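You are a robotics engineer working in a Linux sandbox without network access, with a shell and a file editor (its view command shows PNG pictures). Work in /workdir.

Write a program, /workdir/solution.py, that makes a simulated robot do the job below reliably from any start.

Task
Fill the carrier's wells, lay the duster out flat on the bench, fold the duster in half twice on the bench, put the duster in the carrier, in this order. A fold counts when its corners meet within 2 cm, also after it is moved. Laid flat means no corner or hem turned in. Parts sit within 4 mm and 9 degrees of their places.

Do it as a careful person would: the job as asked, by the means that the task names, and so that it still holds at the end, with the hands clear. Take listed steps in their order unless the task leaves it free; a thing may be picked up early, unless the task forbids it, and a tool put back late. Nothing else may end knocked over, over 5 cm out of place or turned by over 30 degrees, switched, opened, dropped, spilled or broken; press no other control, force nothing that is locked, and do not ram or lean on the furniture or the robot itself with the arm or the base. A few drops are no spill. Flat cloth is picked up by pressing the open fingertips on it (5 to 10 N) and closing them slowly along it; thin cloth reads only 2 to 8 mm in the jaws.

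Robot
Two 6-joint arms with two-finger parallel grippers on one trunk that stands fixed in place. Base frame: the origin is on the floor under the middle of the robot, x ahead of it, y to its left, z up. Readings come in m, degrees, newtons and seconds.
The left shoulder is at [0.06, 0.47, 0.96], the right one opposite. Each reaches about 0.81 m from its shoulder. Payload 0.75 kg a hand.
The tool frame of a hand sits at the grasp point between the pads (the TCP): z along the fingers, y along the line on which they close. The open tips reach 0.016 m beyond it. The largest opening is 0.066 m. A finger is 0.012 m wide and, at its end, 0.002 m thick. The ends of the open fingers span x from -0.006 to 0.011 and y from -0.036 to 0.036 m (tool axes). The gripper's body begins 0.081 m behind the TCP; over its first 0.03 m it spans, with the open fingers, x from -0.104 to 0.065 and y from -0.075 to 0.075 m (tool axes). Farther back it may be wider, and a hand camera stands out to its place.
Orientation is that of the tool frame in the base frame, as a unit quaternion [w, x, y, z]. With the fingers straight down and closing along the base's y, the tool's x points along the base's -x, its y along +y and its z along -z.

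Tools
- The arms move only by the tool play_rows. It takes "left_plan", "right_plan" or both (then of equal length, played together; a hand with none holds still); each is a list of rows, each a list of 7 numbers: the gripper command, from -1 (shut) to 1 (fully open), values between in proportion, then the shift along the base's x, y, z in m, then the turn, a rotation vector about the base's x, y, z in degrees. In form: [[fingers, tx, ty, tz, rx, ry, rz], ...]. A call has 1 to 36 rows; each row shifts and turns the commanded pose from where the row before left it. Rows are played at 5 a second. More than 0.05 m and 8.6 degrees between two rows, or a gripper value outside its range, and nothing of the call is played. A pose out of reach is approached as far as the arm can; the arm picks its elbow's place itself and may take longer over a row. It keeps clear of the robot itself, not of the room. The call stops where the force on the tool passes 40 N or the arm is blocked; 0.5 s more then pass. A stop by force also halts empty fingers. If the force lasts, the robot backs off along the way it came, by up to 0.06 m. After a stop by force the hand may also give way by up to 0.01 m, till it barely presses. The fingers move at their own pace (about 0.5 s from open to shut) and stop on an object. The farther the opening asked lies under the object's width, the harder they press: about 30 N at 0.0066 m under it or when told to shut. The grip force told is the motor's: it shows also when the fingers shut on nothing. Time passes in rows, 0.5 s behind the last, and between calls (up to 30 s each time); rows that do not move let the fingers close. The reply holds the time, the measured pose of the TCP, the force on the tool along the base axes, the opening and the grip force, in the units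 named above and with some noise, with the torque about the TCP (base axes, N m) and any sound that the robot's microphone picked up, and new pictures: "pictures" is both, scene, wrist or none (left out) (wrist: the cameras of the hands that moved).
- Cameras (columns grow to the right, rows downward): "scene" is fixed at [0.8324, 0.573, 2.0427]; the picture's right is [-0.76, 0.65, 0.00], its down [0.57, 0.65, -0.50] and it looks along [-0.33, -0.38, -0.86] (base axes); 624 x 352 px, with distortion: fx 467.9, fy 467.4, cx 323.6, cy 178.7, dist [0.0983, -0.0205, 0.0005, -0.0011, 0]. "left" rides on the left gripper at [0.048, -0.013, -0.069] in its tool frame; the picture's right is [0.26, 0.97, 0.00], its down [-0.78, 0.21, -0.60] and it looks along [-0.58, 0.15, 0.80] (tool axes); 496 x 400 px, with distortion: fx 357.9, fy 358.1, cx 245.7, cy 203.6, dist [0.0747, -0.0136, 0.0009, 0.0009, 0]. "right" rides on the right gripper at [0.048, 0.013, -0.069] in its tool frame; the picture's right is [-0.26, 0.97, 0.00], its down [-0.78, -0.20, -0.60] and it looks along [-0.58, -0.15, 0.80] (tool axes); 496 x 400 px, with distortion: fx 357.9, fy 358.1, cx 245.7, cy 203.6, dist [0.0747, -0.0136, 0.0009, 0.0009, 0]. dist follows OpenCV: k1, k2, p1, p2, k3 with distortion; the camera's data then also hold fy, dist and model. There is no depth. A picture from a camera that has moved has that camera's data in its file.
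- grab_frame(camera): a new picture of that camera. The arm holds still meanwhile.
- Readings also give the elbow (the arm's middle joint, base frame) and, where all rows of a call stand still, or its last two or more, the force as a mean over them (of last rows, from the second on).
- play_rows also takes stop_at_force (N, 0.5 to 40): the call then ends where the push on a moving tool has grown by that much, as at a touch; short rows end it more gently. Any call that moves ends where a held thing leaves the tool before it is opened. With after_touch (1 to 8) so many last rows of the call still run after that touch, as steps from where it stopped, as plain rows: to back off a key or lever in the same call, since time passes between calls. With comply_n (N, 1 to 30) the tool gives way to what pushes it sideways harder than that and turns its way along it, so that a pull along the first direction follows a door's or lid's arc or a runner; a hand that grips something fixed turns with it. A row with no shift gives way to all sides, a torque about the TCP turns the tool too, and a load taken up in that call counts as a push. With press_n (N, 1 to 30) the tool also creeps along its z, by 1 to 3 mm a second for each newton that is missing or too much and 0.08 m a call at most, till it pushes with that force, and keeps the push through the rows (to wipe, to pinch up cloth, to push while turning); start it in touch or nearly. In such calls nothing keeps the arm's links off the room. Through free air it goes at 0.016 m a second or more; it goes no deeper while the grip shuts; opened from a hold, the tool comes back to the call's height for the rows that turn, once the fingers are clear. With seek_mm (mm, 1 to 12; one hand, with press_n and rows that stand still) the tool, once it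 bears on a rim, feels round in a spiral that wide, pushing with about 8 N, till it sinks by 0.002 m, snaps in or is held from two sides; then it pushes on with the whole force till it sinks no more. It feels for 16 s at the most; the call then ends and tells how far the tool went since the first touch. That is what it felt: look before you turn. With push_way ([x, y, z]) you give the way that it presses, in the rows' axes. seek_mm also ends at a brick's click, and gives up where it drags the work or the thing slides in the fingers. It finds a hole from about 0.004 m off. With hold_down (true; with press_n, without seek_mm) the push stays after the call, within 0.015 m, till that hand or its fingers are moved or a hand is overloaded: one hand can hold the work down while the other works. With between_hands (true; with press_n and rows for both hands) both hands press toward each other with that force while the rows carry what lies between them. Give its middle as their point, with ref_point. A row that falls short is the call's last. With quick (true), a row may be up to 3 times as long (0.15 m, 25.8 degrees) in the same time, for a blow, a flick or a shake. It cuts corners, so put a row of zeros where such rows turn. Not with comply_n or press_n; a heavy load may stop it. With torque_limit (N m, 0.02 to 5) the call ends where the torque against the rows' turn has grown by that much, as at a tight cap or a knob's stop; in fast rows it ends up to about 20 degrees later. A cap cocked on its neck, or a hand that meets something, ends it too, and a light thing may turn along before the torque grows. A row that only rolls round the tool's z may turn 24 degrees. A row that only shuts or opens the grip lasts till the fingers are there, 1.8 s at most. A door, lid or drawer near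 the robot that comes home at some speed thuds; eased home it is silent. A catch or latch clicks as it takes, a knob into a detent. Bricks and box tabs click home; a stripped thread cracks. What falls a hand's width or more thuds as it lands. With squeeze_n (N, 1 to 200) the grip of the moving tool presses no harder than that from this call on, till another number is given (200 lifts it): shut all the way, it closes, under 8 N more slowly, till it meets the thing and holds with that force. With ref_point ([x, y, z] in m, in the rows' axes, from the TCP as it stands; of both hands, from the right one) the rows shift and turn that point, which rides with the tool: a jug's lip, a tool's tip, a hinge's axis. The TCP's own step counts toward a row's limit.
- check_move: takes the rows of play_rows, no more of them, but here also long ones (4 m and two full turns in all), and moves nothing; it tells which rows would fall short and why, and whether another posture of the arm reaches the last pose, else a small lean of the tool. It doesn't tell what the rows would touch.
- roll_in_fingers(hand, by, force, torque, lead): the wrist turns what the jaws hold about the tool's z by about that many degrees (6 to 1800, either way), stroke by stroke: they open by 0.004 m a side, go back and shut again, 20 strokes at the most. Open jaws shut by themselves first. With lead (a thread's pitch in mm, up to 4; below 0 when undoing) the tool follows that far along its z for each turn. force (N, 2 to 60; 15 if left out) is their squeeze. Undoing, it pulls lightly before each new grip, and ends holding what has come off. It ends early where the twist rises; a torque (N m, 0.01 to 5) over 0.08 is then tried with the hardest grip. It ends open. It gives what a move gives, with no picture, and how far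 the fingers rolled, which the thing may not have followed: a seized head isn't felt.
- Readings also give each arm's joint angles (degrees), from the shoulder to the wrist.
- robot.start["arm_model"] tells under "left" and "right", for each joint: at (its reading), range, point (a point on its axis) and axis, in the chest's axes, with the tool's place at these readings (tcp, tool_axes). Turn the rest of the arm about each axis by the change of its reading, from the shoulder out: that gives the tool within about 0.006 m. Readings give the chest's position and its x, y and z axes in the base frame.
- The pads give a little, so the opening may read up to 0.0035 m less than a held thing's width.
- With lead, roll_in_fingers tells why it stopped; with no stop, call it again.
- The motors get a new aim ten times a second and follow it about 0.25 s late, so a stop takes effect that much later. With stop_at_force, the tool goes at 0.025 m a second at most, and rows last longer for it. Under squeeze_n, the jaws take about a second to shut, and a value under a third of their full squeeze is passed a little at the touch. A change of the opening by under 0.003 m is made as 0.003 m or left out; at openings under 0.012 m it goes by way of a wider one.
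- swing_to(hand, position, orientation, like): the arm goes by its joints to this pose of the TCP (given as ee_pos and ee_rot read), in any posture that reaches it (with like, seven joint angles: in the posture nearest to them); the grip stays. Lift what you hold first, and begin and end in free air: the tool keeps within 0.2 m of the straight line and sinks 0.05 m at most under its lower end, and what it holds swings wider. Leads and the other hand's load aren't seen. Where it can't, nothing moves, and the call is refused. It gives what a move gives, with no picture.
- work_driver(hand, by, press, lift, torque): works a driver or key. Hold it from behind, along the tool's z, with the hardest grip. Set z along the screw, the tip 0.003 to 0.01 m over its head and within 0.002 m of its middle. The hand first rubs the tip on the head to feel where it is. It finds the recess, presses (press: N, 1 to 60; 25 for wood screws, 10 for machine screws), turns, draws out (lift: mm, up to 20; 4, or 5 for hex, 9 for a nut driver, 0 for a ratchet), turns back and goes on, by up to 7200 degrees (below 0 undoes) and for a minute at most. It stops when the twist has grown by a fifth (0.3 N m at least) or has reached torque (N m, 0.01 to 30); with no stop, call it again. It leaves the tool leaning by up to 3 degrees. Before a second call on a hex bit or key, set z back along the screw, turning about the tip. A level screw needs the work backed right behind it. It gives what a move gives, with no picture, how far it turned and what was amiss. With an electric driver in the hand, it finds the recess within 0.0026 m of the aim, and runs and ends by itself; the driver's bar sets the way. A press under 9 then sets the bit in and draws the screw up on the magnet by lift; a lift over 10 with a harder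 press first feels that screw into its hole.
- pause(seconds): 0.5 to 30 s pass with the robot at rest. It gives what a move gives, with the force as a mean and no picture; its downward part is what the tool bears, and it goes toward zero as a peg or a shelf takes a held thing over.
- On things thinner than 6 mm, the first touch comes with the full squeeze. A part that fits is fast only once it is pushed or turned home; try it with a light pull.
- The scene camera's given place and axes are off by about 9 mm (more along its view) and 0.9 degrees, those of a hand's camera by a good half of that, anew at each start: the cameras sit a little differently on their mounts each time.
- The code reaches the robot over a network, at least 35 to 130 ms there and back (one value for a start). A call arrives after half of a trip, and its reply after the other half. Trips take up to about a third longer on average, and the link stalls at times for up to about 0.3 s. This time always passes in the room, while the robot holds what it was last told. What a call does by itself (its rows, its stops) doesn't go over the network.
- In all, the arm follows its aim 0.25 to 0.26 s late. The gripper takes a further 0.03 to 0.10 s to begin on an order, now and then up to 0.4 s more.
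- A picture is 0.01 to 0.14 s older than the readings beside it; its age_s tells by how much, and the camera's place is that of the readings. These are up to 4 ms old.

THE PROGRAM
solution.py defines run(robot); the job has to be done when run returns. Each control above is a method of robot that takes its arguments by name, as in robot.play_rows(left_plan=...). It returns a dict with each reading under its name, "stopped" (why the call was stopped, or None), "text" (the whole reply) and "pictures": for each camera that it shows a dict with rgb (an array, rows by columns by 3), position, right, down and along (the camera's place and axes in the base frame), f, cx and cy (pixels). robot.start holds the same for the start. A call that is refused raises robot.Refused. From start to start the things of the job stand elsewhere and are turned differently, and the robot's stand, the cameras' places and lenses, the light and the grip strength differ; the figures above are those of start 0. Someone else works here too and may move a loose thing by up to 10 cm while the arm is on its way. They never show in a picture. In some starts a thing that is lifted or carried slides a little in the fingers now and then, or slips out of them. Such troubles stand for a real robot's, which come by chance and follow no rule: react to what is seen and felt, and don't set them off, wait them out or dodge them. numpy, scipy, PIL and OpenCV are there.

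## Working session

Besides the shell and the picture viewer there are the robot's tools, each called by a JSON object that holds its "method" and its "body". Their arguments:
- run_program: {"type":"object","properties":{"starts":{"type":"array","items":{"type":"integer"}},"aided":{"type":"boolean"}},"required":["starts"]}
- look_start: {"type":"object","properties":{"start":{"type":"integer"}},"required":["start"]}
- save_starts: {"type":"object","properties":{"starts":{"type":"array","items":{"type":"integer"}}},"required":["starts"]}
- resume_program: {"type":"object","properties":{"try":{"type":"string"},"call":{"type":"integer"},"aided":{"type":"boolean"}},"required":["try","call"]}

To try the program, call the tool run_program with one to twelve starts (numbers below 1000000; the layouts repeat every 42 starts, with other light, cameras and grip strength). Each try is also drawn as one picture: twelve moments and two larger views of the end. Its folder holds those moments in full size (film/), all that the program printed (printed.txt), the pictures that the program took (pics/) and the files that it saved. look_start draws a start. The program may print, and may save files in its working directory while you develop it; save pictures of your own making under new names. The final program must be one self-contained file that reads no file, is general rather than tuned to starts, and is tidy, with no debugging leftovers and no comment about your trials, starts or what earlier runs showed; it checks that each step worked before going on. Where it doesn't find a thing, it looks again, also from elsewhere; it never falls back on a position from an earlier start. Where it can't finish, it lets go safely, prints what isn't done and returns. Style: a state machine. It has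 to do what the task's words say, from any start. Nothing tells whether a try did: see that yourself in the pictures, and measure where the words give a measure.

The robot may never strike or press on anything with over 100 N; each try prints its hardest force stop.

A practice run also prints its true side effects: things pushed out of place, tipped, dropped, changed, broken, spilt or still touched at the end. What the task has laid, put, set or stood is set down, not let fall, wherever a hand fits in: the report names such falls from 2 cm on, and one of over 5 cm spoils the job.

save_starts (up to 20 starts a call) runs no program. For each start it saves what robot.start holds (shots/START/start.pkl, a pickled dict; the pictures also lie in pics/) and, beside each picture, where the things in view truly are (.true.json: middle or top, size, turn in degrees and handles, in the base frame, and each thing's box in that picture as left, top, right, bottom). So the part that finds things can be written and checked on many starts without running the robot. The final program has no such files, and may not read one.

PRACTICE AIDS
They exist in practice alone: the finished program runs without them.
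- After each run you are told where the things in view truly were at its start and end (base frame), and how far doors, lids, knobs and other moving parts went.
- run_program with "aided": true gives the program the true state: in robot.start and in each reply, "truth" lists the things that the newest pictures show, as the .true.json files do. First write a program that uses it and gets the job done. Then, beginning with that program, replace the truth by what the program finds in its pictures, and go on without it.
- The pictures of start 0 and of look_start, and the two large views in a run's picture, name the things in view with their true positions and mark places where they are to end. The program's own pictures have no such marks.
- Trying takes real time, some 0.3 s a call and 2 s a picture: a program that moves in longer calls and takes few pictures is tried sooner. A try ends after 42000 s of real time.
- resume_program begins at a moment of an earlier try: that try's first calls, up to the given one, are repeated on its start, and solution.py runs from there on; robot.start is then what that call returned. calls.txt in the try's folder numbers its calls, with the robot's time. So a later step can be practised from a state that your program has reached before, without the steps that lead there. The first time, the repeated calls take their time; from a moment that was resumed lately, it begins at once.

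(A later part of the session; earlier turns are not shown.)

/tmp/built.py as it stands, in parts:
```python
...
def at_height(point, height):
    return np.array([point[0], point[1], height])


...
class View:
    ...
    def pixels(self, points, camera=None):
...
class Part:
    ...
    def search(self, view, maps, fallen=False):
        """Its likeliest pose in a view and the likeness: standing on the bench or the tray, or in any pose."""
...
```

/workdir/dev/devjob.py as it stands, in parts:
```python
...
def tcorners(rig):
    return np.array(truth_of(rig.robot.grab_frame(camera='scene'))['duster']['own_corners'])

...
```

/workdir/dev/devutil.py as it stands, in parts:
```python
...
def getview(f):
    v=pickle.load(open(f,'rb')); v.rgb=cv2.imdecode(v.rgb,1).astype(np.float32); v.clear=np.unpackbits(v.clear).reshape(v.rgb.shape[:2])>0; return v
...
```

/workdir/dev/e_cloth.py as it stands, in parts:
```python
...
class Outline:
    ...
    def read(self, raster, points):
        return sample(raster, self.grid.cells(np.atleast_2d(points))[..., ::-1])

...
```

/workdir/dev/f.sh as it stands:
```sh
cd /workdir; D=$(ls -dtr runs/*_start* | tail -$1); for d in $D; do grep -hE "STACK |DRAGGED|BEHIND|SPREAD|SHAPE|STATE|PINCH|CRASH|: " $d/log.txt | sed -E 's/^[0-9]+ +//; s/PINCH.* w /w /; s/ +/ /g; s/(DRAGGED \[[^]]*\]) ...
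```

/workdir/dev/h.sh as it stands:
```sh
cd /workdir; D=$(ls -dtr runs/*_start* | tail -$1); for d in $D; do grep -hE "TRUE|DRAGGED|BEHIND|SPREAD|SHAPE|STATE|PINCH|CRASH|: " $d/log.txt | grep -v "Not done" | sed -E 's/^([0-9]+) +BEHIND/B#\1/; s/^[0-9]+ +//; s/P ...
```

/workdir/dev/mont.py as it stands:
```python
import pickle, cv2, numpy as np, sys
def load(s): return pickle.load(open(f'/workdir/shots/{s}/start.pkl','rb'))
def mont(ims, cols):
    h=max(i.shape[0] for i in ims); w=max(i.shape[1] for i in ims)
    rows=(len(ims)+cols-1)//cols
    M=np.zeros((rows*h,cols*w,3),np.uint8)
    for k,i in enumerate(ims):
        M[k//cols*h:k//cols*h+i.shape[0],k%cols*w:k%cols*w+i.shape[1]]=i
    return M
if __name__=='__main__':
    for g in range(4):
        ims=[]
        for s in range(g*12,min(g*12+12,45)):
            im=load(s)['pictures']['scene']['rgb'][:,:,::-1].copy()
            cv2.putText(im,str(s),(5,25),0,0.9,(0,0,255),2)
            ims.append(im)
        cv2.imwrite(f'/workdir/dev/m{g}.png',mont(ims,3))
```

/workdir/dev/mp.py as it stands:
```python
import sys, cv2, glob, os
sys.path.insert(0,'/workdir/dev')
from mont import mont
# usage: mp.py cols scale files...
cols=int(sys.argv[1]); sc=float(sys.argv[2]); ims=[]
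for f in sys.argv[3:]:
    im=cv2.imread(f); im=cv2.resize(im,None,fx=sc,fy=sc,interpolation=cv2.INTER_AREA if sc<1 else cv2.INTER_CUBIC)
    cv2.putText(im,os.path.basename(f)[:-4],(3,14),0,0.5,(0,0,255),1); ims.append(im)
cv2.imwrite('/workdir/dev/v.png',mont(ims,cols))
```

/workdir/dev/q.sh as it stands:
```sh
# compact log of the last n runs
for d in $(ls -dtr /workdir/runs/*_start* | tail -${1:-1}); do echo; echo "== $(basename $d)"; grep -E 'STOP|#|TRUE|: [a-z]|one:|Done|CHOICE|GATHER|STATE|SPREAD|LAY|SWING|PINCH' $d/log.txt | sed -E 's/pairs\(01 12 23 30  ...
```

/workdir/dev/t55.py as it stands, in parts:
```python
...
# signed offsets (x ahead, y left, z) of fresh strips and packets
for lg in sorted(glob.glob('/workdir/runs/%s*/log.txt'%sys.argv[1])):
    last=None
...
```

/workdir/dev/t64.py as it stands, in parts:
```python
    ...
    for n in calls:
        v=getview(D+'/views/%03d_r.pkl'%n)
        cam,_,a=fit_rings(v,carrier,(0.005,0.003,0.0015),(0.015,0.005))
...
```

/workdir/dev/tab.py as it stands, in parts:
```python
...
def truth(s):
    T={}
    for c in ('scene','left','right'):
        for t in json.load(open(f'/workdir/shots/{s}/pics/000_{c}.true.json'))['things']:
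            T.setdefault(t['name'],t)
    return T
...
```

{"method": "run_program", "body": {"starts": [50,54,57,60,62,65,70,77], "aided": true}}

```text
start 50: the program ran to its end; ended at 881 s after 520 calls; force stops 0; side effects: none; picture: runs/205_start50/film.png
truly, at the start (base frame, m): screen spray middle [0.598, -0.262, 0.796], turned -87.0 degrees; contact cleaner middle [0.59, -0.132, 0.791], turned -87.0 degrees; dusting brush middle [0.583, -0.008, 0.784], turned -87.0 degrees; heat paste middle [0.602, -0.327, 0.767], turned -87.0 degrees; solder dispenser middle [0.594, -0.197, 0.775], turned -87.0 degrees; fuse pack middle [0.586, -0.067, 0.77], turned -87.0 degrees; duster middle [0.507, 0.261, 0.761], its own corners [[0.482, 0.269, 0.741], [0.424, 0.203, 0.761], [0.631, 0.228, 0.741], [0.549, 0.365, 0.742]], 24% lying open; bench top [0.575, -0.115, 0.74], turned -93.0 degrees; carrier top [0.387, -0.119, 0.744], turned -93.0 degrees; folded blue t-shirt middle [0.436, -0.592, 0.769], turned -92.0 degrees; folded blue t-shirt middle [0.442, -0.6, 0.749], turned -95.0 degrees
truly, at the end (base frame, m): screen spray middle [0.453, -0.266, 0.796], turned -39.0 degrees; contact cleaner middle [0.449, -0.329, 0.791], turned -99.0 degrees; dusting brush middle [0.384, -0.265, 0.784], turned -142.0 degrees; heat paste middle [0.382, -0.327, 0.767], turned -91.0 degrees; solder dispenser middle [0.314, -0.26, 0.775], turned -80.0 degrees; fuse pack middle [0.312, -0.323, 0.77], turned -93.0 degrees; duster middle [0.41, 0.269, 0.752], its own corners [[0.528, 0.289, 0.788], [0.393, 0.308, 0.757], [0.318, 0.248, 0.741], [0.312, 0.282, 0.765]], 32% lying open; bench top [0.575, -0.115, 0.74], turned -93.0 degrees; carrier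 top [0.388, -0.119, 0.744], turned -93.0 degrees; folded blue t-shirt middle [0.436, -0.592, 0.769], turned -92.0 degrees; folded blue t-shirt middle [0.442, -0.6, 0.749], turned -95.0 degrees; house-call carrier middle [0.384, -0.184, 0.757], turned -93.0 degrees

start 54: the program ran to its end; ended at 859 s after 494 calls; force stops 0; side effects: none; picture: runs/205_start54/film.png
truly, at the start (base frame, m): screen spray middle [0.544, -0.329, 0.796], turned -93.0 degrees; contact cleaner middle [0.551, -0.199, 0.791], turned -93.0 degrees; dusting brush middle [0.557, -0.074, 0.784], turned -93.0 degrees; heat paste middle [0.541, -0.394, 0.767], turned -93.0 degrees; solder dispenser middle [0.548, -0.264, 0.775], turned -93.0 degrees; fuse pack middle [0.554, -0.134, 0.77], turned -93.0 degrees; duster middle [0.479, 0.223, 0.761], its own corners [[0.453, 0.231, 0.741], [0.395, 0.166, 0.761], [0.602, 0.188, 0.741], [0.522, 0.326, 0.742]], 24% lying open; bench top [0.542, -0.154, 0.74], turned -94.0 degrees; carrier top [0.354, -0.156, 0.744], turned -94.0 degrees; house-call carrier middle [0.35, -0.221, 0.757], turned -94.0 degrees; long steel tray middle [0.549, -0.234, 0.746], turned -93.0 degrees
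truly, at the end (base frame, m): screen spray middle [0.418, -0.307, 0.796], turned -55.0 degrees; contact cleaner middle [0.414, -0.369, 0.791], turned -108.0 degrees; dusting brush middle [0.35, -0.304, 0.784], turned -91.0 degrees; heat paste middle [0.345, -0.365, 0.767], turned -85.0 degrees; solder dispenser middle [0.279, -0.299, 0.775], turned -76.0 degrees; fuse pack middle [0.276, -0.361, 0.77], turned -94.0 degrees; duster middle [0.451, 0.157, 0.745], its own corners [[0.283, 0.001, 0.741], [0.592, 0.034, 0.767], [0.556, 0.269, 0.763], [0.325, 0.326, 0.741]], 80% lying open; bench top [0.542, -0.154, 0.74], turned -94.0 degrees; carrier top [0.354, -0.158, 0.744], turned -94.0 degrees; folded blue t-shirt middle [0.397, -0.629, 0.769], turned -93.0 degrees; blue plug middle [0.327, 0.648, 0.746], turned -94.0 degrees; blue lead middle [0.458, 0.638, 0.743]; white plug middle [0.327, 0.703, 0.746], turned -94.0 degrees; white lead middle [0.461, 0.692, 0.743]; yellow plug middle [0.34, 0.757, 0.746], turned -94.0 degrees; house-call carrier middle [0.35, -0.223, 0.757], turned -94.0 degrees

start 57: the program ran to its end; ended at 868 s after 486 calls; force stops 1, the hardest at 51 N; side effects: none; picture: runs/205_start57/film.png
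truly, at the start (base frame, m): screen spray middle [0.532, -0.354, 0.796], turned -93.0 degrees; contact cleaner middle [0.539, -0.224, 0.791], turned -93.0 degrees; dusting brush middle [0.545, -0.099, 0.784], turned -93.0 degrees; heat paste middle [0.528, -0.419, 0.767], turned -93.0 degrees; solder dispenser middle [0.535, -0.289, 0.775], turned -93.0 degrees; fuse pack middle [0.542, -0.159, 0.77], turned -93.0 degrees; duster middle [0.481, 0.186, 0.761], its own corners [[0.456, 0.195, 0.741], [0.396, 0.131, 0.761], [0.604, 0.148, 0.741], [0.527, 0.288, 0.742]], 24% lying open; bench top [0.535, -0.192, 0.74], turned -95.0 degrees; carrier top [0.347, -0.189, 0.744], turned -95.0 degrees; house-call carrier middle [0.341, -0.254, 0.757], turned -95.0 degrees; long steel tray middle [0.537, -0.259, 0.746], turned -93.0 degrees
truly, at the end (base frame, m): screen spray middle [0.404, -0.341, 0.796], turned -48.0 degrees; contact cleaner middle [0.398, -0.404, 0.791], turned -107.0 degrees; dusting brush middle [0.336, -0.336, 0.784], turned -106.0 degrees; heat paste middle [0.329, -0.397, 0.767], turned -87.0 degrees; solder dispenser middle [0.265, -0.33, 0.775], turned -74.0 degrees; fuse pack middle [0.26, -0.393, 0.77], turned -94.0 degrees; duster middle [0.547, 0.038, 0.756], its own corners [[0.493, -0.014, 0.741], [0.518, -0.009, 0.741], [0.538, -0.027, 0.741], [0.522, 0.232, 0.743]], 32% lying open; bench top [0.535, -0.192, 0.74], turned -95.0 degrees; carrier top [0.345, -0.191, 0.744], turned -95.0 degrees; folded blue t-shirt middle [0.378, -0.664, 0.769], turned -94.0 degrees; blue plug middle [0.341, 0.615, 0.746], turned -95.0 degrees; white plug middle [0.343, 0.67, 0.746], turned -95.0 degrees; blue lead middle [0.471, 0.601, 0.743]; white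 lead middle [0.476, 0.656, 0.743]; yellow plug middle [0.356, 0.724, 0.746], turned -95.0 degrees; house-call carrier middle [0.339, -0.256, 0.757], turned -95.0 degrees

start 60: the program ran to its end; ended at 922 s after 536 calls; force stops 0; side effects: none; picture: runs/205_start60/film.png
truly, at the start (base frame, m): screen spray middle [0.591, -0.338, 0.796], turned -86.0 degrees; contact cleaner middle [0.581, -0.208, 0.791], turned -86.0 degrees; dusting brush middle [0.572, -0.084, 0.784], turned -86.0 degrees; heat paste middle [0.596, -0.403, 0.767], turned -86.0 degrees; solder dispenser middle [0.586, -0.273, 0.775], turned -86.0 degrees; fuse pack middle [0.576, -0.143, 0.77], turned -86.0 degrees; duster middle [0.475, 0.188, 0.761], its own corners [[0.449, 0.195, 0.741], [0.396, 0.125, 0.761], [0.601, 0.163, 0.741], [0.51, 0.295, 0.742]], 24% lying open; carrier top [0.38, -0.199, 0.744], turned -89.0 degrees; folded blue t-shirt middle [0.459, -0.667, 0.769], turned -88.0 degrees; folded blue t-shirt middle [0.465, -0.675, 0.749], turned -91.0 degrees
truly, at the end (base frame, m): screen spray middle [0.454, -0.343, 0.796], turned -35.0 degrees; contact cleaner middle [0.454, -0.405, 0.791], turned -105.0 degrees; dusting brush middle [0.385, -0.344, 0.784], turned -81.0 degrees; heat paste middle [0.385, -0.406, 0.767], turned -95.0 degrees; solder dispenser middle [0.314, -0.345, 0.775], turned -75.0 degrees; fuse pack middle [0.316, -0.408, 0.77], turned -90.0 degrees; duster middle [0.488, 0.092, 0.743], its own corners [[0.578, 0.253, 0.753], [0.341, 0.262, 0.741], [0.325, -0.064, 0.741], [0.591, 0.011, 0.744]], 82% lying open; bench top [0.567, -0.182, 0.74], turned -89.0 degrees; carrier top [0.38, -0.199, 0.744], turned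 -89.0 degrees; folded blue t-shirt middle [0.459, -0.667, 0.769], turned -88.0 degrees; folded blue t-shirt middle [0.465, -0.675, 0.749], turned -91.0 degrees; house-call carrier middle [0.38, -0.264, 0.757], turned -89.0 degrees

start 62: the program ran to its end; ended at 867 s after 512 calls; force stops 0; side effects: none; picture: runs/205_start62/film.png
truly, at the start (base frame, m): screen spray middle [0.602, -0.273, 0.796], turned -84.0 degrees; contact cleaner middle [0.589, -0.144, 0.791], turned -84.0 degrees; dusting brush middle [0.576, -0.02, 0.784], turned -84.0 degrees; heat paste middle [0.608, -0.338, 0.767], turned -84.0 degrees; solder dispenser middle [0.595, -0.209, 0.775], turned -84.0 degrees; fuse pack middle [0.582, -0.079, 0.77], turned -84.0 degrees; duster middle [0.459, 0.246, 0.761], its own corners [[0.433, 0.25, 0.741], [0.386, 0.176, 0.761], [0.587, 0.233, 0.741], [0.484, 0.355, 0.742]], 24% lying open; carrier top [0.4, -0.148, 0.744], turned -84.0 degrees; folded blue t-shirt middle [0.523, -0.608, 0.769], turned -83.0 degrees; folded blue t-shirt middle [0.53, -0.614, 0.749], turned -86.0 degrees
truly, at the end (base frame, m): screen spray middle [0.484, -0.272, 0.796], turned -88.0 degrees; contact cleaner middle [0.491, -0.335, 0.791], turned -88.0 degrees; dusting brush middle [0.415, -0.28, 0.784], turned -65.0 degrees; heat paste middle [0.424, -0.343, 0.767], turned -78.0 degrees; solder dispenser middle [0.346, -0.289, 0.775], turned -77.0 degrees; fuse pack middle [0.353, -0.351, 0.77], turned -84.0 degrees; duster middle [0.365, 0.207, 0.742], its own corners [[0.289, 0.374, 0.756], [0.282, 0.044, 0.75], [0.281, 0.04, 0.744], [0.293, 0.379, 0.741]], 52% lying open; bench top [0.585, -0.114, 0.74], turned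 -84.0 degrees; carrier top [0.396, -0.137, 0.744], turned -84.0 degrees; folded blue t-shirt middle [0.523, -0.608, 0.769], turned -83.0 degrees; folded blue t-shirt middle [0.53, -0.614, 0.749], turned -86.0 degrees; house-call carrier middle [0.404, -0.202, 0.757], turned -84.0 degrees

start 65: the program ran to its end; ended at 855 s after 529 calls; force stops 0; side effects: none; picture: runs/205_start65/film.png
truly, at the start (base frame, m): screen spray middle [0.57, -0.324, 0.796], turned -95.0 degrees; contact cleaner middle [0.581, -0.194, 0.791], turned -95.0 degrees; dusting brush middle [0.591, -0.07, 0.784], turned -95.0 degrees; heat paste middle [0.565, -0.388, 0.767], turned -95.0 degrees; solder dispenser middle [0.576, -0.259, 0.775], turned -95.0 degrees; fuse pack middle [0.586, -0.129, 0.77], turned -95.0 degrees; duster middle [0.512, 0.229, 0.761], its own corners [[0.487, 0.238, 0.741], [0.429, 0.172, 0.761], [0.636, 0.196, 0.741], [0.555, 0.333, 0.742]], 24% lying open; carrier top [0.391, -0.15, 0.744], turned -93.0 degrees; folded blue t-shirt middle [0.438, -0.623, 0.769], turned -92.0 degrees; folded blue t-shirt middle [0.443, -0.631, 0.749], turned -95.0 degrees
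truly, at the end (base frame, m): screen spray middle [0.454, -0.303, 0.796], turned -56.0 degrees; contact cleaner middle [0.452, -0.367, 0.791], turned -107.0 degrees; dusting brush middle [0.386, -0.3, 0.784], turned -68.0 degrees; heat paste middle [0.384, -0.363, 0.767], turned -106.0 degrees; solder dispenser middle [0.316, -0.298, 0.775], turned -77.0 degrees; fuse pack middle [0.313, -0.36, 0.77], turned -93.0 degrees; duster middle [0.433, 0.35, 0.745], its own corners [[0.349, 0.416, 0.742], [0.345, 0.416, 0.757], [0.346, 0.417, 0.759], [0.35, 0.415, 0.741]], 26% lying open; bench top [0.579, -0.146, 0.74], turned -93.0 degrees; carrier top [0.39, -0.156, 0.744], turned -93.0 degrees; folded blue t-shirt middle [0.438, -0.623, 0.769], turned -92.0 degrees; blue plug middle [0.357, 0.653, 0.746], turned -93.0 degrees; folded blue t-shirt middle [0.443, -0.631, 0.749], turned -95.0 degrees; white plug middle [0.357, 0.708, 0.746], turned -93.0 degrees; blue lead middle [0.488, 0.644, 0.743]; white lead middle [0.491, 0.699, 0.743]; yellow plug middle [0.369, 0.763, 0.746], turned -93.0 degrees

start 70: the program ran to its end; ended at 858 s after 523 calls; force stops 0; side effects: none; picture: runs/205_start70/film.png
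truly, at the start (base frame, m): screen spray middle [0.597, -0.335, 0.796], turned -91.0 degrees; contact cleaner middle [0.6, -0.205, 0.791], turned -91.0 degrees; dusting brush middle [0.602, -0.08, 0.784], turned -91.0 degrees; heat paste middle [0.596, -0.4, 0.767], turned -91.0 degrees; solder dispenser middle [0.598, -0.27, 0.775], turned -91.0 degrees; fuse pack middle [0.601, -0.14, 0.77], turned -91.0 degrees; duster middle [0.502, 0.182, 0.761], its own corners [[0.476, 0.189, 0.741], [0.422, 0.12, 0.761], [0.627, 0.157, 0.741], [0.537, 0.289, 0.742]], 24% lying open; bench top [0.593, -0.188, 0.74], turned -90.0 degrees; carrier top [0.405, -0.204, 0.744], turned -90.0 degrees; house-call carrier middle [0.406, -0.269, 0.757], turned -90.0 degrees; long steel tray middle [0.599, -0.24, 0.746], turned -91.0 degrees
truly, at the end (base frame, m): screen spray middle [0.479, -0.349, 0.796], turned -45.0 degrees; contact cleaner middle [0.48, -0.411, 0.791], turned -115.0 degrees; dusting brush middle [0.41, -0.348, 0.784], turned -75.0 degrees; heat paste middle [0.41, -0.411, 0.767], turned 148.0 degrees; solder dispenser middle [0.34, -0.35, 0.775], turned -89.0 degrees; duster middle [0.476, 0.071, 0.744], its own corners [[0.331, -0.09, 0.741], [0.32, 0.225, 0.75], [0.562, 0.219, 0.75], [0.529, -0.028, 0.763]], 73% lying open; bench top [0.593, -0.188, 0.74], turned -90.0 degrees; carrier top [0.405, -0.204, 0.744], turned -90.0 degrees; blue plug middle [0.319, 0.595, 0.746], turned -90.0 degrees; white plug middle [0.315, 0.65, 0.746], turned -90.0 degrees; blue lead middle [0.45, 0.595, 0.743]; white lead middle [0.449, 0.65, 0.743]; folded blue t-shirt middle [0.483, -0.673, 0.769], turned -88.0 degrees; yellow plug middle [0.323, 0.705, 0.746],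 turned -90.0 degrees; folded blue t-shirt middle [0.49, -0.68, 0.749], turned -91.0 degrees; yellow lead middle [0.449, 0.705, 0.743]

start 77: the program ran to its end; ended at 892 s after 538 calls; force stops 0; side effects: none; picture: runs/205_start77/film.png
truly, at the start (base frame, m): screen spray middle [0.557, -0.345, 0.796], turned -96.0 degrees; contact cleaner middle [0.571, -0.216, 0.791], turned -96.0 degrees; dusting brush middle [0.585, -0.091, 0.784], turned -96.0 degrees; heat paste middle [0.549, -0.409, 0.767], turned -96.0 degrees; solder dispenser middle [0.564, -0.28, 0.775], turned -96.0 degrees; fuse pack middle [0.578, -0.151, 0.77], turned -96.0 degrees; duster middle [0.518, 0.163, 0.761], its own corners [[0.493, 0.172, 0.741], [0.432, 0.109, 0.761], [0.64, 0.125, 0.741], [0.564, 0.265, 0.742]], 24% lying open; bench top [0.569, -0.215, 0.74], turned -96.0 degrees; carrier top [0.381, -0.211, 0.744], turned -96.0 degrees; folded blue t-shirt middle [0.409, -0.686, 0.769], turned -94.0 degrees; folded blue t-shirt middle [0.414, -0.694, 0.749], turned -97.0 degrees
truly, at the end (base frame, m): screen spray middle [0.441, -0.361, 0.796], turned -51.0 degrees; contact cleaner middle [0.435, -0.423, 0.791], turned -124.0 degrees; dusting brush middle [0.373, -0.354, 0.784], turned -89.0 degrees; heat paste middle [0.366, -0.416, 0.767], turned -94.0 degrees; solder dispenser middle [0.303, -0.349, 0.775], turned -91.0 degrees; fuse pack middle [0.298, -0.41, 0.77], turned -95.0 degrees; duster middle [0.524, 0.16, 0.743], its own corners [[0.36, 0.0, 0.741], [0.389, 0.327, 0.758], [0.585, 0.297, 0.761], [0.603, 0.003, 0.743]], 79% lying open; bench top [0.569, -0.215, 0.74], turned -96.0 degrees; carrier top [0.382, -0.21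, 0.744], turned -95.0 degrees; folded blue t-shirt middle [0.409, -0.686, 0.769], turned -94.0 degrees; folded blue t-shirt middle [0.414, -0.694, 0.749], turned -97.0 degrees; house-call carrier middle [0.376, -0.274, 0.757], turned -95.0 degrees; long steel tray middle [0.565, -0.286, 0.746], turned -96.0 degrees
```

```bash
cd /workdir/dev; cat > tm.py <<'E'
import glob,os,time,sys
for d in sorted(glob.glob('/workdir/runs/%s_start*'%sys.argv[1])):
    F=sorted(os.path.getmtime(f) for f in glob.glob(d+'/views/*') or glob.glob(d+'/pics/*'))
    print(d.split('start')[1],*(time.strftime('%H:%M',time.gmtime(a)) for a in (F[0],F[-1])),end='; ')
E
python3 tm.py 205; ./q.sh 8
```

```text
50 00:10 00:55; 54 00:10 00:57; 57 00:10 00:58; 60 00:10 01:04; 62 00:10 01:02; 65 00:10 00:58; 70 00:10 00:56; 77 00:10 00:59; 
== 205_start50
 0.24 [90 209 160 117 155 205] z [1 21 1 2] => None t=316 #209
 c5.3drag 0.31 [90 166 307 141 217 226] z [1 20 4 2] => None t=339 #221
 c2.8 r35:2.2 l11:1.9 LAY.279,.26 0.76 [335 262 318 247 429 399] z [1 1 7 3] => None t=406 #260
 c1.4 r25:1.4 l3:1.9 SWING.279,.31 0.99 [312 319 333 334 469 448] z [1 1 3 3] => 0 t=470 #297
 r11:2.2 l3:2.2 0.49 [311 45 319 31 349 281] z [8 8 3 1] => None t=537 #338
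 c1.3 341 open_duster: a place on the duster is out of reach 0.49 [311 45 319 31 349 281] z [8 8 3 1] => None t=559 #350
 c3.9 353 open_duster: a place on the duster is out of reach 0.49 [311 45 319 31 349 281] z [8 8 3 1] => None t=582 #362
 c4.4 r25:1.9 l3:1.9 LAY.279,.27 0.4 [216 134 241 157 330 108] z [18 18 40 1] => None t=641 #396
 cinf l0:2.2 0.3 [145 135 301 286 52 188] z [28 16 1 24] => None t=677 #412
 c2.2drag 0.3 [153 142 305 278 78 179] z [20 16 1 24] => None t=694 #422
 c3.3drag 0.28 [150 110 244 272 48 183] z [27 16 1 23] => None t=716 #432
 c5.8drag 0.3 [151 136 295 276 65 183] z [23 15 1 23] => None t=735 #442
 c2.0drag 0.27 [156 131 250 209 79 184] z [29 18 1 24] => None t=755 #452
 c3.9drag 0.28 [159 140 282 209 123 181] z [31 18 1 23] => None t=772 #460
 cinf l0:2.2 0.41 [259 220 208 185 288 74] z [1 11 9 3] => None t=806 #477
 c3.4drag 0.42 [252 219 207 182 295 71] z [1 5 9 7] => None t=823 #487
 c3.0 r30:1.9 l3:1.7 506 STOP row 8 (right hand): the held thing left the tool; the commanded pose is now the 507 open_duster: the duster slipped out of the fingers LAY.196,.24 520 Not done: the duster is not laid flat and folded twice; the duster is not in the carrier. 
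== 205_start70
 122 STOP row 8 (right hand): it sank and bears again, or is held from two sides; the com 0.24 [90 209 160 117 154 205] z [1 21 1 2] => None t=299 #197
 c5.5drag 0.34 [90 182 298 149 218 235] z [1 20 1 2] => None t=319 #207
 c2.7 r11:2.7 l15:1.6 LAY.279,.32 0.98 [336 332 323 334 470 466] z [1 1 5 6] => 0 t=386 #245
 r3:2.1 l3:0.9 l3:2.0 s15 s9 0.5 [323 20 336 9 340 319] z [7 3 6 1] => 1 t=477 #304
 l3:3.2 s23 0.26 [12 2 18 6 13 17] z [3 13 15 1] s21 0.26 [12 2 18 6 13 17] z [3 13 15 1] s22 0.26 [12 2 18 6 13 17] z [3 13 15 1] => None t=552 #342
 cinf l0:2.4 0.38 [137 199 190 175 336 72] z [1 1 7 20] => None t=586 #357
 c1.2 r25:1.8 l3:2.1 SWING.283,.31 0.39 [203 151 159 233 350 112] z [3 11 3 2] => None t=642 #390
 c6.5drag 0.38 [225 151 158 225 362 111] z [4 11 1 2] => None t=659 #400
 c3.0 r3:2.1 l3:1.8 SWING.261,.31 0.8 [296 331 206 294 426 365] z [26 14 5 3] => None t=725 #442
 c6.9 r3:3.6 l3:1.6 LAY.279,.32 0.67 [286 246 179 204 356 264] z [38 15 7 1] => None t=785 #478
 c3.7 r26:2.6 l3:0.0 l3:1.8 LAY.206,.30 523 Not done: the duster is not laid flat and folded twice; the duster is not in the carrier. 
== 205_start65
 54 STOP row 4 (right hand): the force on the tool changed by as much as was asked; the 202 STOP row 8 (right hand): it sank and bears again, or is held from two sides; the com 0.24 [90 209 159 117 155 205] z [1 21 1 2] => None t=336 #210
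 c6.0drag 0.33 [91 170 288 151 207 237] z [1 21 1 2] => None t=354 #218
 c3.2 r30:5.2 l15:1.8 LAY.279,.31 0.98 [336 332 321 335 471 465] z [1 1 1 5] => 0 t=423 #257
 r3:2.3 l3:1.8 SWING.279,.31 350 fold_first: the duster's lower half does not lie straight 1.0 [331 318 334 332 472 458] z [4 1 1 2] => 0 t=569 #357
 r6:2.6 l3:2.1 s19 s8 0.52 [321 17 334 4 337 318] z [3 3 4 1] => 1 t=688 #435
 s22 s2 0.51 [323 16 335 4 338 320] z [3 3 4 1] => 1 t=710 #449
 l3:11.4 465 fold_second: the fingers got no hold of the duster s23 s0 0.51 [324 13 335 3 337 322] z [3 3 4 1] => 1 t=755 #476
 s24 s0 0.5 [325 12 334 4 337 322] z [3 3 4 1] => 1 t=776 #490
 l4:6.2 s6 s33 0.26 [16 1 18 2 17 17] z [2 18 19 1] s6 s22 0.26 [16 2 19 2 17 17] z [2 17 19 1] 529 Not done: the duster is not folded twice; the duster is not in the carrier. 
== 205_start57
 81 STOP row 4 (right hand): the force on the tool changed by as much as was asked; the 155 STOP row 8 (right hand): it sank and bears again, or is held from two sides; the com 181 STOP row 8 (right hand): it sank and bears again, or is held from two sides; the com 0.24 [90 210 160 117 155 205] z [1 21 1 2] => None t=319 #189
 c5.5drag 0.32 [91 161 303 145 215 230] z [1 20 1 2] => None t=338 #197
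 c3.9 r6:2.4 l11:1.9 LAY.279,.32 0.99 [334 330 320 336 468 465] z [1 1 8 10] => 0 t=408 #236
 r3:2.4 l3:1.0 l3:1.9 s9 s3 0.51 [330 2 338 18 329 339] z [4 3 2 1] => 1 t=498 #291
 l11:11.5 307 fold_second: the fingers got no hold of the duster s15 s0 0.5 [326 6 337 18 329 334] z [4 1 1 1] => 1 t=544 #318
 s12 s0 0.5 [329 6 338 18 331 336] z [4 1 1 1] => 1 t=567 #332
 l3:8.4 348 fold_second: the fingers got no hold of the duster s5 s20 0.51 [327 12 336 17 329 334] z [4 1 1 1] => 1 t=616 #361
 l3:3.1 0.27 [22 30 14 17 23 21] z [2 5 13 1] 0.26 [23 60 52 17 69 22] z [1 5 13 1] 0.27 [24 58 54 17 71 22] z [1 5 4 1] => None t=690 #397
 cinf 403 STOP row 2 (left hand): the held thing left the tool; the commanded pose is now the l0:0.0 l0:4.1 0.24 [44 37 295 236 63 279] z [5 8 3 10] => None t=749 #423
 c4.9drag 0.24 [45 26 293 241 60 285] z [16 9 1 10] => None t=766 #431
 c3.9 r30:3.4 447 STOP row 5 (left hand): the force on the tool passed its limit at 51 N (the readings 447 GATHER ts limit at 51 N (the readings are from after the stop); the commanded pose is now the me l41:1.2 LAY.185,.28 0.24 [24 19 194 183 38 179] z [2 1 1 2] => None t=833 #470
 c5.8drag 0.24 [23 20 184 158 38 165] z [2 1 1 2] => None t=850 #479
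 c2.8drag 486 Not done: the duster is not laid flat and folded twice; the duster is not in the carrier. 
== 205_start54
 79 STOP row 4 (right hand): the force on the tool changed by as much as was asked; the 174 STOP row 8 (right hand): it sank and bears again, or is held from two sides; the com 181 STOP row 8 (right hand): it sank and bears again, or is held from two sides; the com 0.24 [89 209 160 117 155 205] z [1 21 1 2] => None t=320 #189
 c5.6drag 0.31 [91 172 292 140 210 228] z [1 21 1 2] => None t=338 #197
 c2.9 r20:2.4 l6:1.8 LAY.279,.30 0.99 [334 334 330 333 472 468] z [1 1 1 5] => 0 t=410 #237
 r3:1.8 l3:0.0 l3:1.8 s12 s7 0.51 [318 12 335 13 323 330] z [4 4 3 1] => 1 t=522 #309
 s12 s6 0.53 [318 13 335 13 323 330] z [4 4 3 1] => 1 t=547 #325
 l3:8.1 341 fold_second: the fingers got no hold of the duster s7 s7 0.5 [321 13 336 12 325 332] z [4 4 1 1] => 1 t=596 #354
 l3:4.5 s16 s32 0.28 [23 12 14 11 18 15] z [2 13 9 1] s23 0.27 [24 12 15 12 18 16] z [2 13 9 1] s24 0.27 [24 12 15 12 18 16] z [2 13 9 1] => None t=677 #394
 cinf l1:2.4 0.41 [76 262 324 141 263 75] z [1 1 23 1] => None t=712 #409
 c2.0 r46:2.7 l3:2.1 LAY.187,.26 0.54 [175 228 176 232 306 271] z [2 13 1 2] => None t=776 #447
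 c3.7 450 open_duster: a place on the duster is out of reach 0.54 [175 228 176 232 306 271] z [2 13 1 2] => None t=798 #459
 c4.7 r40:2.4 l3:1.8 LAY.203,.27 494 Not done: the duster is not laid flat and folded twice; the duster is not in the carrier. 
== 205_start62
 78 STOP row 4 (right hand): the force on the tool changed by as much as was asked; the 88 STOP row 4 (right hand): the force on the tool changed by as much as was asked; the 0.24 [90 210 160 117 155 205] z [1 21 1 2] => None t=370 #210
 c5.6drag 0.32 [91 141 301 146 199 231] z [1 20 1 2] => None t=391 #220
 c3.1 r20:2.4 l3:1.9 LAY.279,.26 0.73 [331 247 323 241 413 403] z [1 1 1 6] => None t=462 #259
 c1.7 r10:2.4 l3:2.2 SWING.279,.31 0.99 [327 323 334 332 468 463] z [1 9 1 6] => 0 t=527 #297
 r3:1.9 l3:2.4 SWING.279,.31 376 fold_first: the duster's lower half does not lie straight 1.0 [326 332 323 324 467 456] z [8 8 1 13] => 0 t=666 #385
 r3:1.9 l3:1.9 SWING.279,.31 464 fold_first: the duster's lower half does not lie straight 0.99 [327 334 325 319 470 453] z [11 10 1 13] => 0 t=803 #473
 r6:1.2 l3:1.9 512 Not done: the duster is not folded twice; the duster is not in the carrier. 
== 205_start77
 76 STOP row 4 (right hand): the force on the tool changed by as much as was asked; the 184 STOP row 8 (right hand): it sank and bears again, or is held from two sides; the com 0.24 [90 210 159 117 154 205] z [1 21 1 2] => None t=314 #192
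 c5.2drag 0.31 [91 143 303 142 203 228] z [1 20 1 2] => None t=332 #200
 c2.5 r10:2.5 l20:0.0 l20:2.0 LAY.279,.32 0.93 [332 278 324 336 435 462] z [1 1 1 5] => None t=417 #253
 c1.4 r4:2.0 270 STOP row 2 (left hand): the held thing left the tool; the commanded pose is now the l3:0.4 l3:1.6 SWING.283,.31 1.0 [334 331 334 330 468 472] z [1 1 8 5] => 0 t=496 #301
 r3:1.4 l3:1.6 s8 s6 0.52 [334 7 337 7 335 336] z [6 4 1 1] => 1 t=568 #347
 l3:6.7 s20 0.27 [20 17 23 5 21 18] z [3 8 21 1] s19 0.27 [20 17 23 5 21 18] z [3 8 21 1] s20 0.27 [20 17 23 5 21 18] z [3 8 21 1] => None t=644 #385
 cinf l0:2.2 0.36 [128 165 152 156 261 147] z [1 14 1 8] => None t=679 #402
 c3.0 r35:2.2 l45:2.3 SWING.283,.31 440 STOP row 6 (right hand): the held thing left the tool; the commanded pose is now the 441 open_duster: the duster slipped out of the fingers 0.77 [233 291 238 270 358 375] z [8 13 10 1] => None t=755 #454
 c3.3 r30:2.5 l3:3.2 LAY.254,.32 0.59 [234 184 189 273 295 317] z [19 17 12 1] => None t=817 #492
 c3.6drag 0.59 [232 188 195 271 302 316] z [18 16 14 1] => None t=835 #503
 c3.5 r15:2.3 l3:2.3 LAY.226,.31 538 Not done: the duster is not laid flat and folded twice; the duster is not in the carrier. 
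== 205_start60
 0.24 [90 209 160 117 155 206] z [1 21 1 2] => None t=314 #198
 c6.0drag 0.31 [91 165 298 144 216 228] z [1 20 1 2] => None t=336 #208
 c3.1 r3:8.6 l10:1.8 LAY.279,.30 1.0 [333 334 332 335 477 467] z [1 1 1 7] => 0 t=405 #245
 r3:2.1 l3:1.6 s8 s53 0.51 [334 7 336 11 340 330] z [3 6 6 1] => None t=484 #292
 c1.2 r35:2.1 l3:2.3 LAY.279,.30 s2 s2 0.5 [335 3 334 4 338 331] z [3 6 5 1] => None t=554 #331
 c2.4 r25:1.8 l3:1.8 SWING.279,.31 0.45 [331 147 177 14 185 323] z [13 4 1 1] => None t=615 #366
 c3.6 r25:2.6 l3:1.8 LAY.279,.30 0.51 [335 46 302 66 308 322] z [22 8 8 1] => None t=679 #403
 cinf l14:2.3 0.38 [272 295 74 35 54 266] z [26 31 3 2] => None t=718 #419
 c0.4 r26:3.1 l25:1.6 SWING.279,.31 0.54 [323 245 154 183 215 142] z [1 23 1 1] => None t=789 #463
 c5.3 r3:1.8 l21:1.8 LAY.207,.28 0.79 [334 243 284 218 396 373] z [1 13 13 1] => None t=863 #502
 c1.8 r3:2.9 l3:2.3 LAY.238,.29 536 Not done: the duster is not laid flat and folded twice; the duster is not in the carrier. 
```

```bash
cd /workdir/dev; for s in 70 65 57 54 77; do echo == $s; grep -E "PINCH l|BEHIND|DRAGGED|POINTS|SPREAD|SHAPE" ../runs/205_start$s/log.txt | awk '/BEHIND/{p=1} p' | head -7 | sed -E 's/ +/ /g; s/\.( |\])/\1/g; s/ at \[.*//; s/(DRAGGED \[[^]]*\]).*/\1/' | tr '\n' ';'; echo; done; cat > t68.py <<'E'
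from devjob import *
import glob,re
ims=[]
for d in sorted(glob.glob('/workdir/runs/%s_start*'%sys.argv[1])):
    L=open(d+'/log.txt').read().split('\n')
    for i,l in enumerate(L):
        if 'DRAGGED' in l:
            n=int(l.split()[0]); num=lambda f:int(re.search(r'_?(\d+)_[^/]*$',f)[1])
            top=[f for f in sorted(glob.glob(d+'/top_*')) if num(f)>n][:1]
            if not top: continue
            near=[f for f in sorted(glob.glob(d+'/near_*spread*')) if n<num(f)<=num(top[0])]
            v=getview([f for f in sorted(glob.glob(d+'/views/*'),key=num) if num(f)>n][0]); c=np.array(v.truth['duster']['own_corners']); c=c[np.argsort(c[:,2])]
            print(d[-2:],n,*((c-UP*BENCH)*1e3).round().astype(int))
            row=[cv2.imread(top[0])[120:360,120:360]]+[cv2.resize(cv2.imread(f),(240,240),interpolation=cv2.INTER_AREA) for f in near]
            row+=[row[0]*0]*(3-len(row)); im=np.vstack(row).copy(); cv2.putText(im,d.split('start')[1]+':%d'%n,(3,14),0,0.5,(0,0,255),1); ims.append(im)
cv2.imwrite('v.png',np.hstack(ims))
E
python3 t68.py 205
```

```text
== 70
318 BEHIND 0 66;320 DRAGGED [ -2 -18];328 SHAPE area 0.0288 sides [168 169 171 170] corners [ -4 -2 -12 -11] strays [-1 -9 -5 -6] [2 6 4 2];330 POINTS [307 345] [297 335] [313 351] [303 335];330 SPREAD 3 23;334 SHAPE area 0.0288 sides [169 169 171 172] corners [ -6 -2 -12 -13] strays [-2 -9 -7 -6] [2 5 4 2];336 POINTS [308 345] [297 337] [312 352] [303 335];
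== 65
504 BEHIND 0 65;506 DRAGGED [ -2 -16];514 SHAPE area 0.0291 sides [169 175 173 166] corners [ -5 -1 -11 -5] strays [-3 -9 -4 -1] [2 7 3 2];516 POINTS [309 367] [307 368] [308 369] [313 366];516 SPREAD 3 6;518 POINTS [464 387] [462 387] [474 369] [479 359];518 SPREAD 2 33;
== 57
375 BEHIND 3 65;377 DRAGGED [ -4 -17];387 SHAPE area 0.0288 sides [169 150 177 191] corners [-14 -11 0 -13] strays [-9 -4 -7 -7] [2 3 9 2];393 SHAPE area 0.0286 sides [170 176 173 166] corners [-10 -8 -21 -8] strays [ -8 -12 -17 -6] [3 5 4 2];397 SHAPE area 0.0296 sides [166 178 180 162] corners [ -7 -6 2 -10] strays [-5 -3 -5 -5] [ 3 8 11 3];404 PINCH l t=706 tip [0.364 0.346 0.768] lean 0 str 0.54 F [-1.09 0.47 -0.47] w 0.0 slipped;414 PINCH l t=728 tip [0.364 0.348 0.768] lean 0 str 0.54 F [ 0.4 0.5 -3.9] w 4.1 ;
== 54
368 BEHIND 0 68;370 DRAGGED [ -2 -11];378 SHAPE area 0.0300 sides [171 176 175 174] corners [ -4 1 -12 -9] strays [ 1 -12 -4 -3] [1 4 3 1];380 POINTS [308 353] [303 351] [316 360] [313 346];380 SPREAD 3 16;382 POINTS [465 363] [465 363] [476 337] [479 335];382 SPREAD 2 32;
== 77
361 BEHIND 0 58;363 DRAGGED [ -4 -16];371 SHAPE area 0.0288 sides [171 173 164 168] corners [-5 -1 -4 -3] strays [-2 -2 -2 -2] [2 6 3 2];373 POINTS [320 327] [320 343] [322 346] [318 327];373 SPREAD 3 20;377 SHAPE area 0.0288 sides [171 172 164 169] corners [-5 -1 -3 -3] strays [-2 -3 -2 -2] [2 5 3 2];379 POINTS [321 330] [320 344] [321 345] [318 327];
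54 370 [311 347   1] [308 336   2] [300 351   9] [310 356  13]
57 377 [332 347   1] [316 341   2] [319 363   5] [336 340  13]
65 506 [310 366   1] [309 367   2] [306 366  18] [306 367  19]
70 320 [301 333   1] [305 337   3] [308 343  13] [307 342  15]
77 363 [320 331   1] [323 328   3] [324 347   8] [329 338  21]
```

View /workdir/dev/v.png

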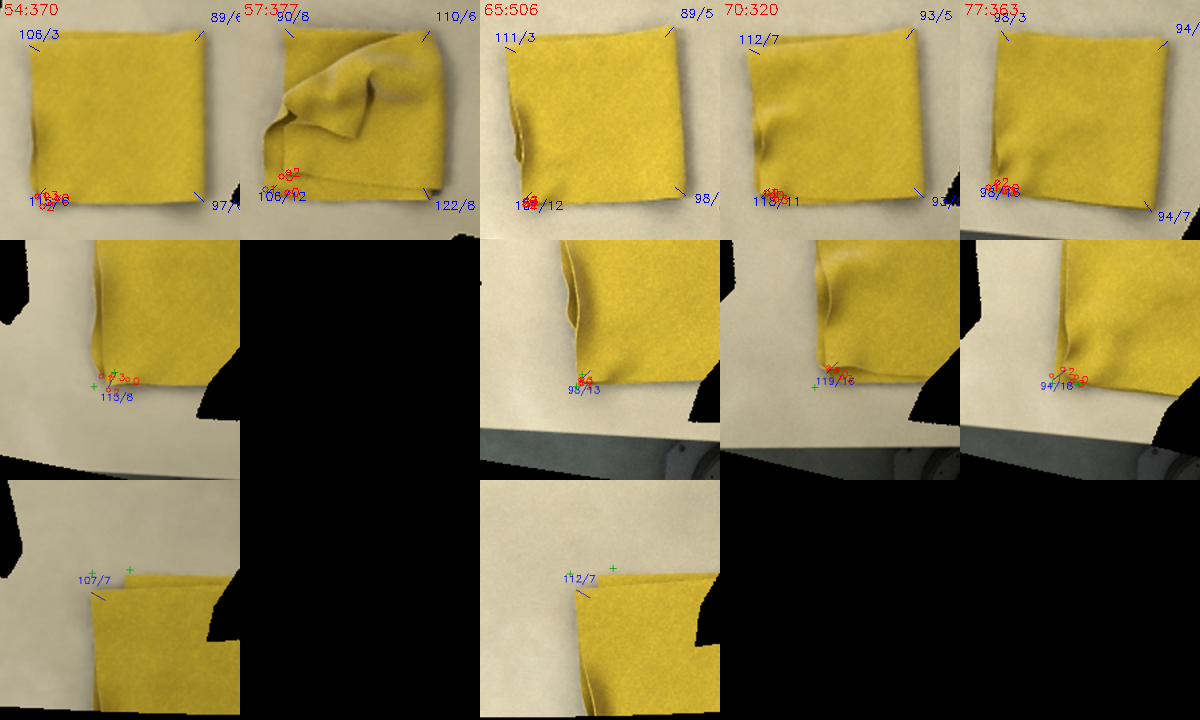

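```bash
cd /workdir/dev; cat > t69.py <<'E'
from devjob import *
import glob,re
ims=[]
for d in [d for a in sys.argv[1:] for d in sorted(glob.glob('/workdir/runs/%s*'%a))]:
    for l in open(d+'/log.txt'):
        if 'DRAGGED' in l:
            n=int(l.split()[0]); v=getview(d+'/views/%03d_r.pkl'%n); c=np.array(v.truth['duster']['own_corners']); p=c[np.argsort(c[:,2])][2:].mean(0); p=at_height(p,BENCH+0.06)+[0.04,0,0]
            q=v.pixels(p).ravel(); k=1.3
            a=np.uint8(np.clip(cv2.warpAffine(v.rgb,np.array([[k,0,90-k*q[0]],[0,k,100-k*q[1]]]),(180,200)),0,255))[::-1,::-1,::-1]
            b=np.uint8(np.clip(getview(d+'/views/%03d_l.pkl'%(n-2)).rgb,0,255))[:250,30:420][::-1,::-1,::-1]
            im=np.uint8(255*(np.vstack([a,cv2.resize(b,(180,115),interpolation=cv2.INTER_AREA)])/255)**0.75); cv2.putText(im,d.split('/')[-1][:3]+':'+d.split('start')[1],(3,14),0,0.5,(0,0,255),1); ims.append(im)
C=7
while len(ims)>C and len(ims)%C: ims.append(ims[0]*0)
cv2.imwrite('v.png',np.vstack([np.hstack(ims[i:i+C]) for i in range(0,len(ims),C)]))
E
python3 t69.py 205_ 203_start52 204_; cp v.png v2.png; python3 mp.py 6 0.42 ../runs/205_start57/top_03[6-9]* ../runs/205_start57/top_04* ../runs/205_start70/top_03[4-9]* ../runs/205_start70/top_04*  ../runs/205_start54/top_04[0-4]* ../runs/205_start77/top_04* ../runs/205_start50/top_03[39]* ../runs/205_start50/top_04[17]* ../runs/205_start60/top_0{29,3,4,5}*
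```

```text
(no output)
```

View /workdir/dev/v2.png

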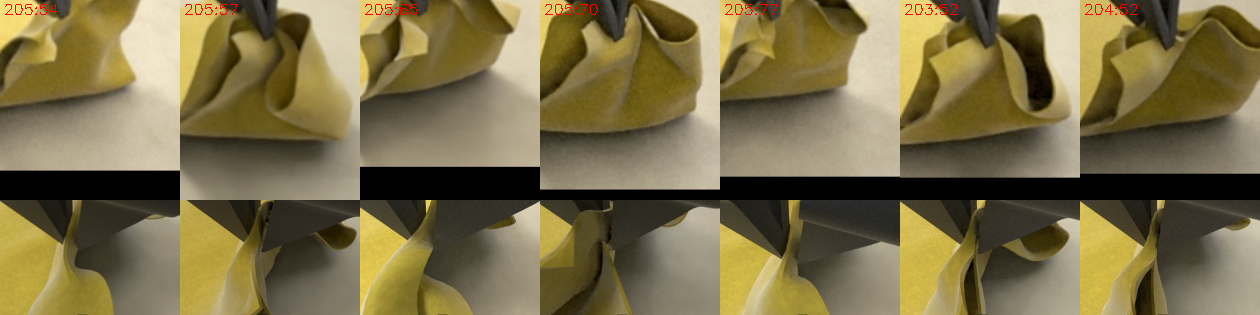

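View /workdir/dev/v.png

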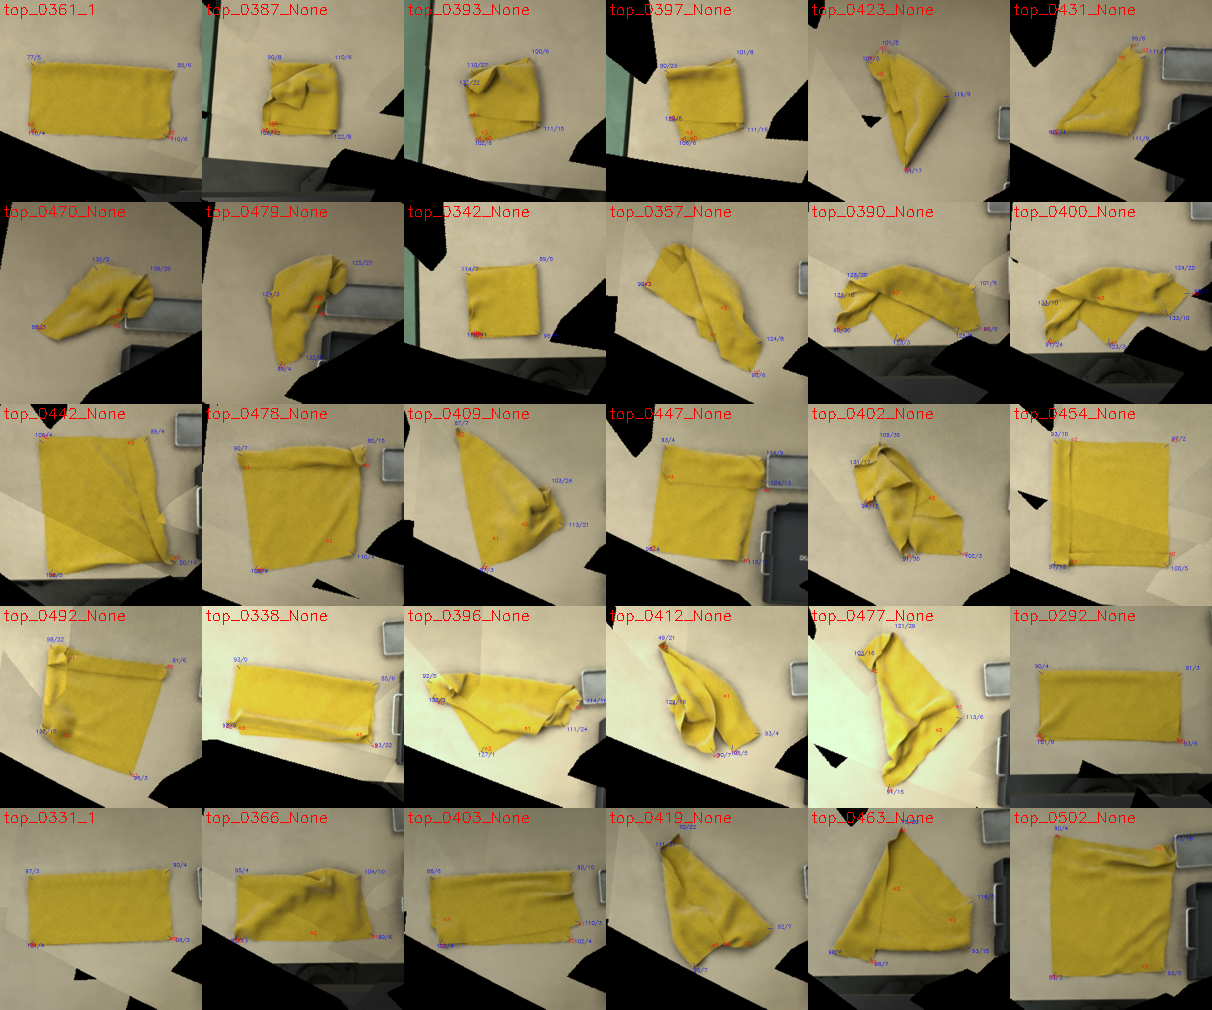

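```bash
cd /workdir/dev; for s in 50 54 57 60 62 65 70 77; do echo -n "$s: "; grep -E "CORNER|STATE" ../runs/205_start$s/log.txt | sed -E 's/ +/ /g; s/array|[().]//g; s/ CORNER (.)[a-z]* / \1/; s/.*STATE.*/|/; s/\[\[ ?/[/; s/\]\]/]/; s/, +/,/g' | tr '\n' ' ' | sed -E 's/(\| )+/| /g; s/[0-9]+ ([rl])\[\] /\1- /g'; echo; done; python3 mp.py 8 0.5 $(ls ../runs/205_start62/near_*hem* | head -16) $(ls ../runs/205_start65/near_*hem* | head -12) $(ls ../runs/205_start50/near_*hem* | head -4)
```

```text
50: | r- 324 l[41,4],[ 22,-15] 326 r[24,11] | 
54: | r- l- r- 279 l[-22,-23] 281 r[5,-13] r- l- r- 293 l[-23,-24] 295 r[3,-15] | 
57: | r- 275 l[1,-12] 277 r[9,-3] | 
60: | r- 272 l[-10,-6] r- 276 r[-7,-2] | 
62: | r- 324 l[69,39],[47,23] r- 328 r[-19,58] r- 337 l[26,15],[ 5,-5] r- 341 r[-18,25] r- 350 l[28,15],[ 9,-2] r- 354 r[-15,26] r- 363 l[30,18],[ 8,-1] r- 367 r[-18,27] | r- 412 l[24,15],[ 5,-2] r- 416 r[-18,24] r- 425 l[26,13],[ 6,-4] r- 429 r[-15,21] r- 438 l[26,15],[ 4,-3] r- 442 r[-17,23] r- 451 l[17,11],[-3,-8] r- 455 r[-15,18] | r- 500 l[-24,1] r- r- 506 r[-28,7] 
65: | r- l- r- l- r- 290 l[-25,-46] r- r- l- r- l- r- 307 l[-24,-45] r- r- l- r- 321 l[-21,-44] r- r- r- l- r- 337 l[-20,-48] r- r- | r- l- r- l- 389 r[7,-30] 390 l[-25,-38] r- l- r- l- 404 r[7,-31] 405 l[-26,-40] r- l- r- 417 l[-22,-39] 419 r[9,-30] | 
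70: | r- 284 l[-8,-11] r- 288 r[-0,1] | 
77: | r- l- r- 331 l[-18,4] 333 r[-38,20] | 
```

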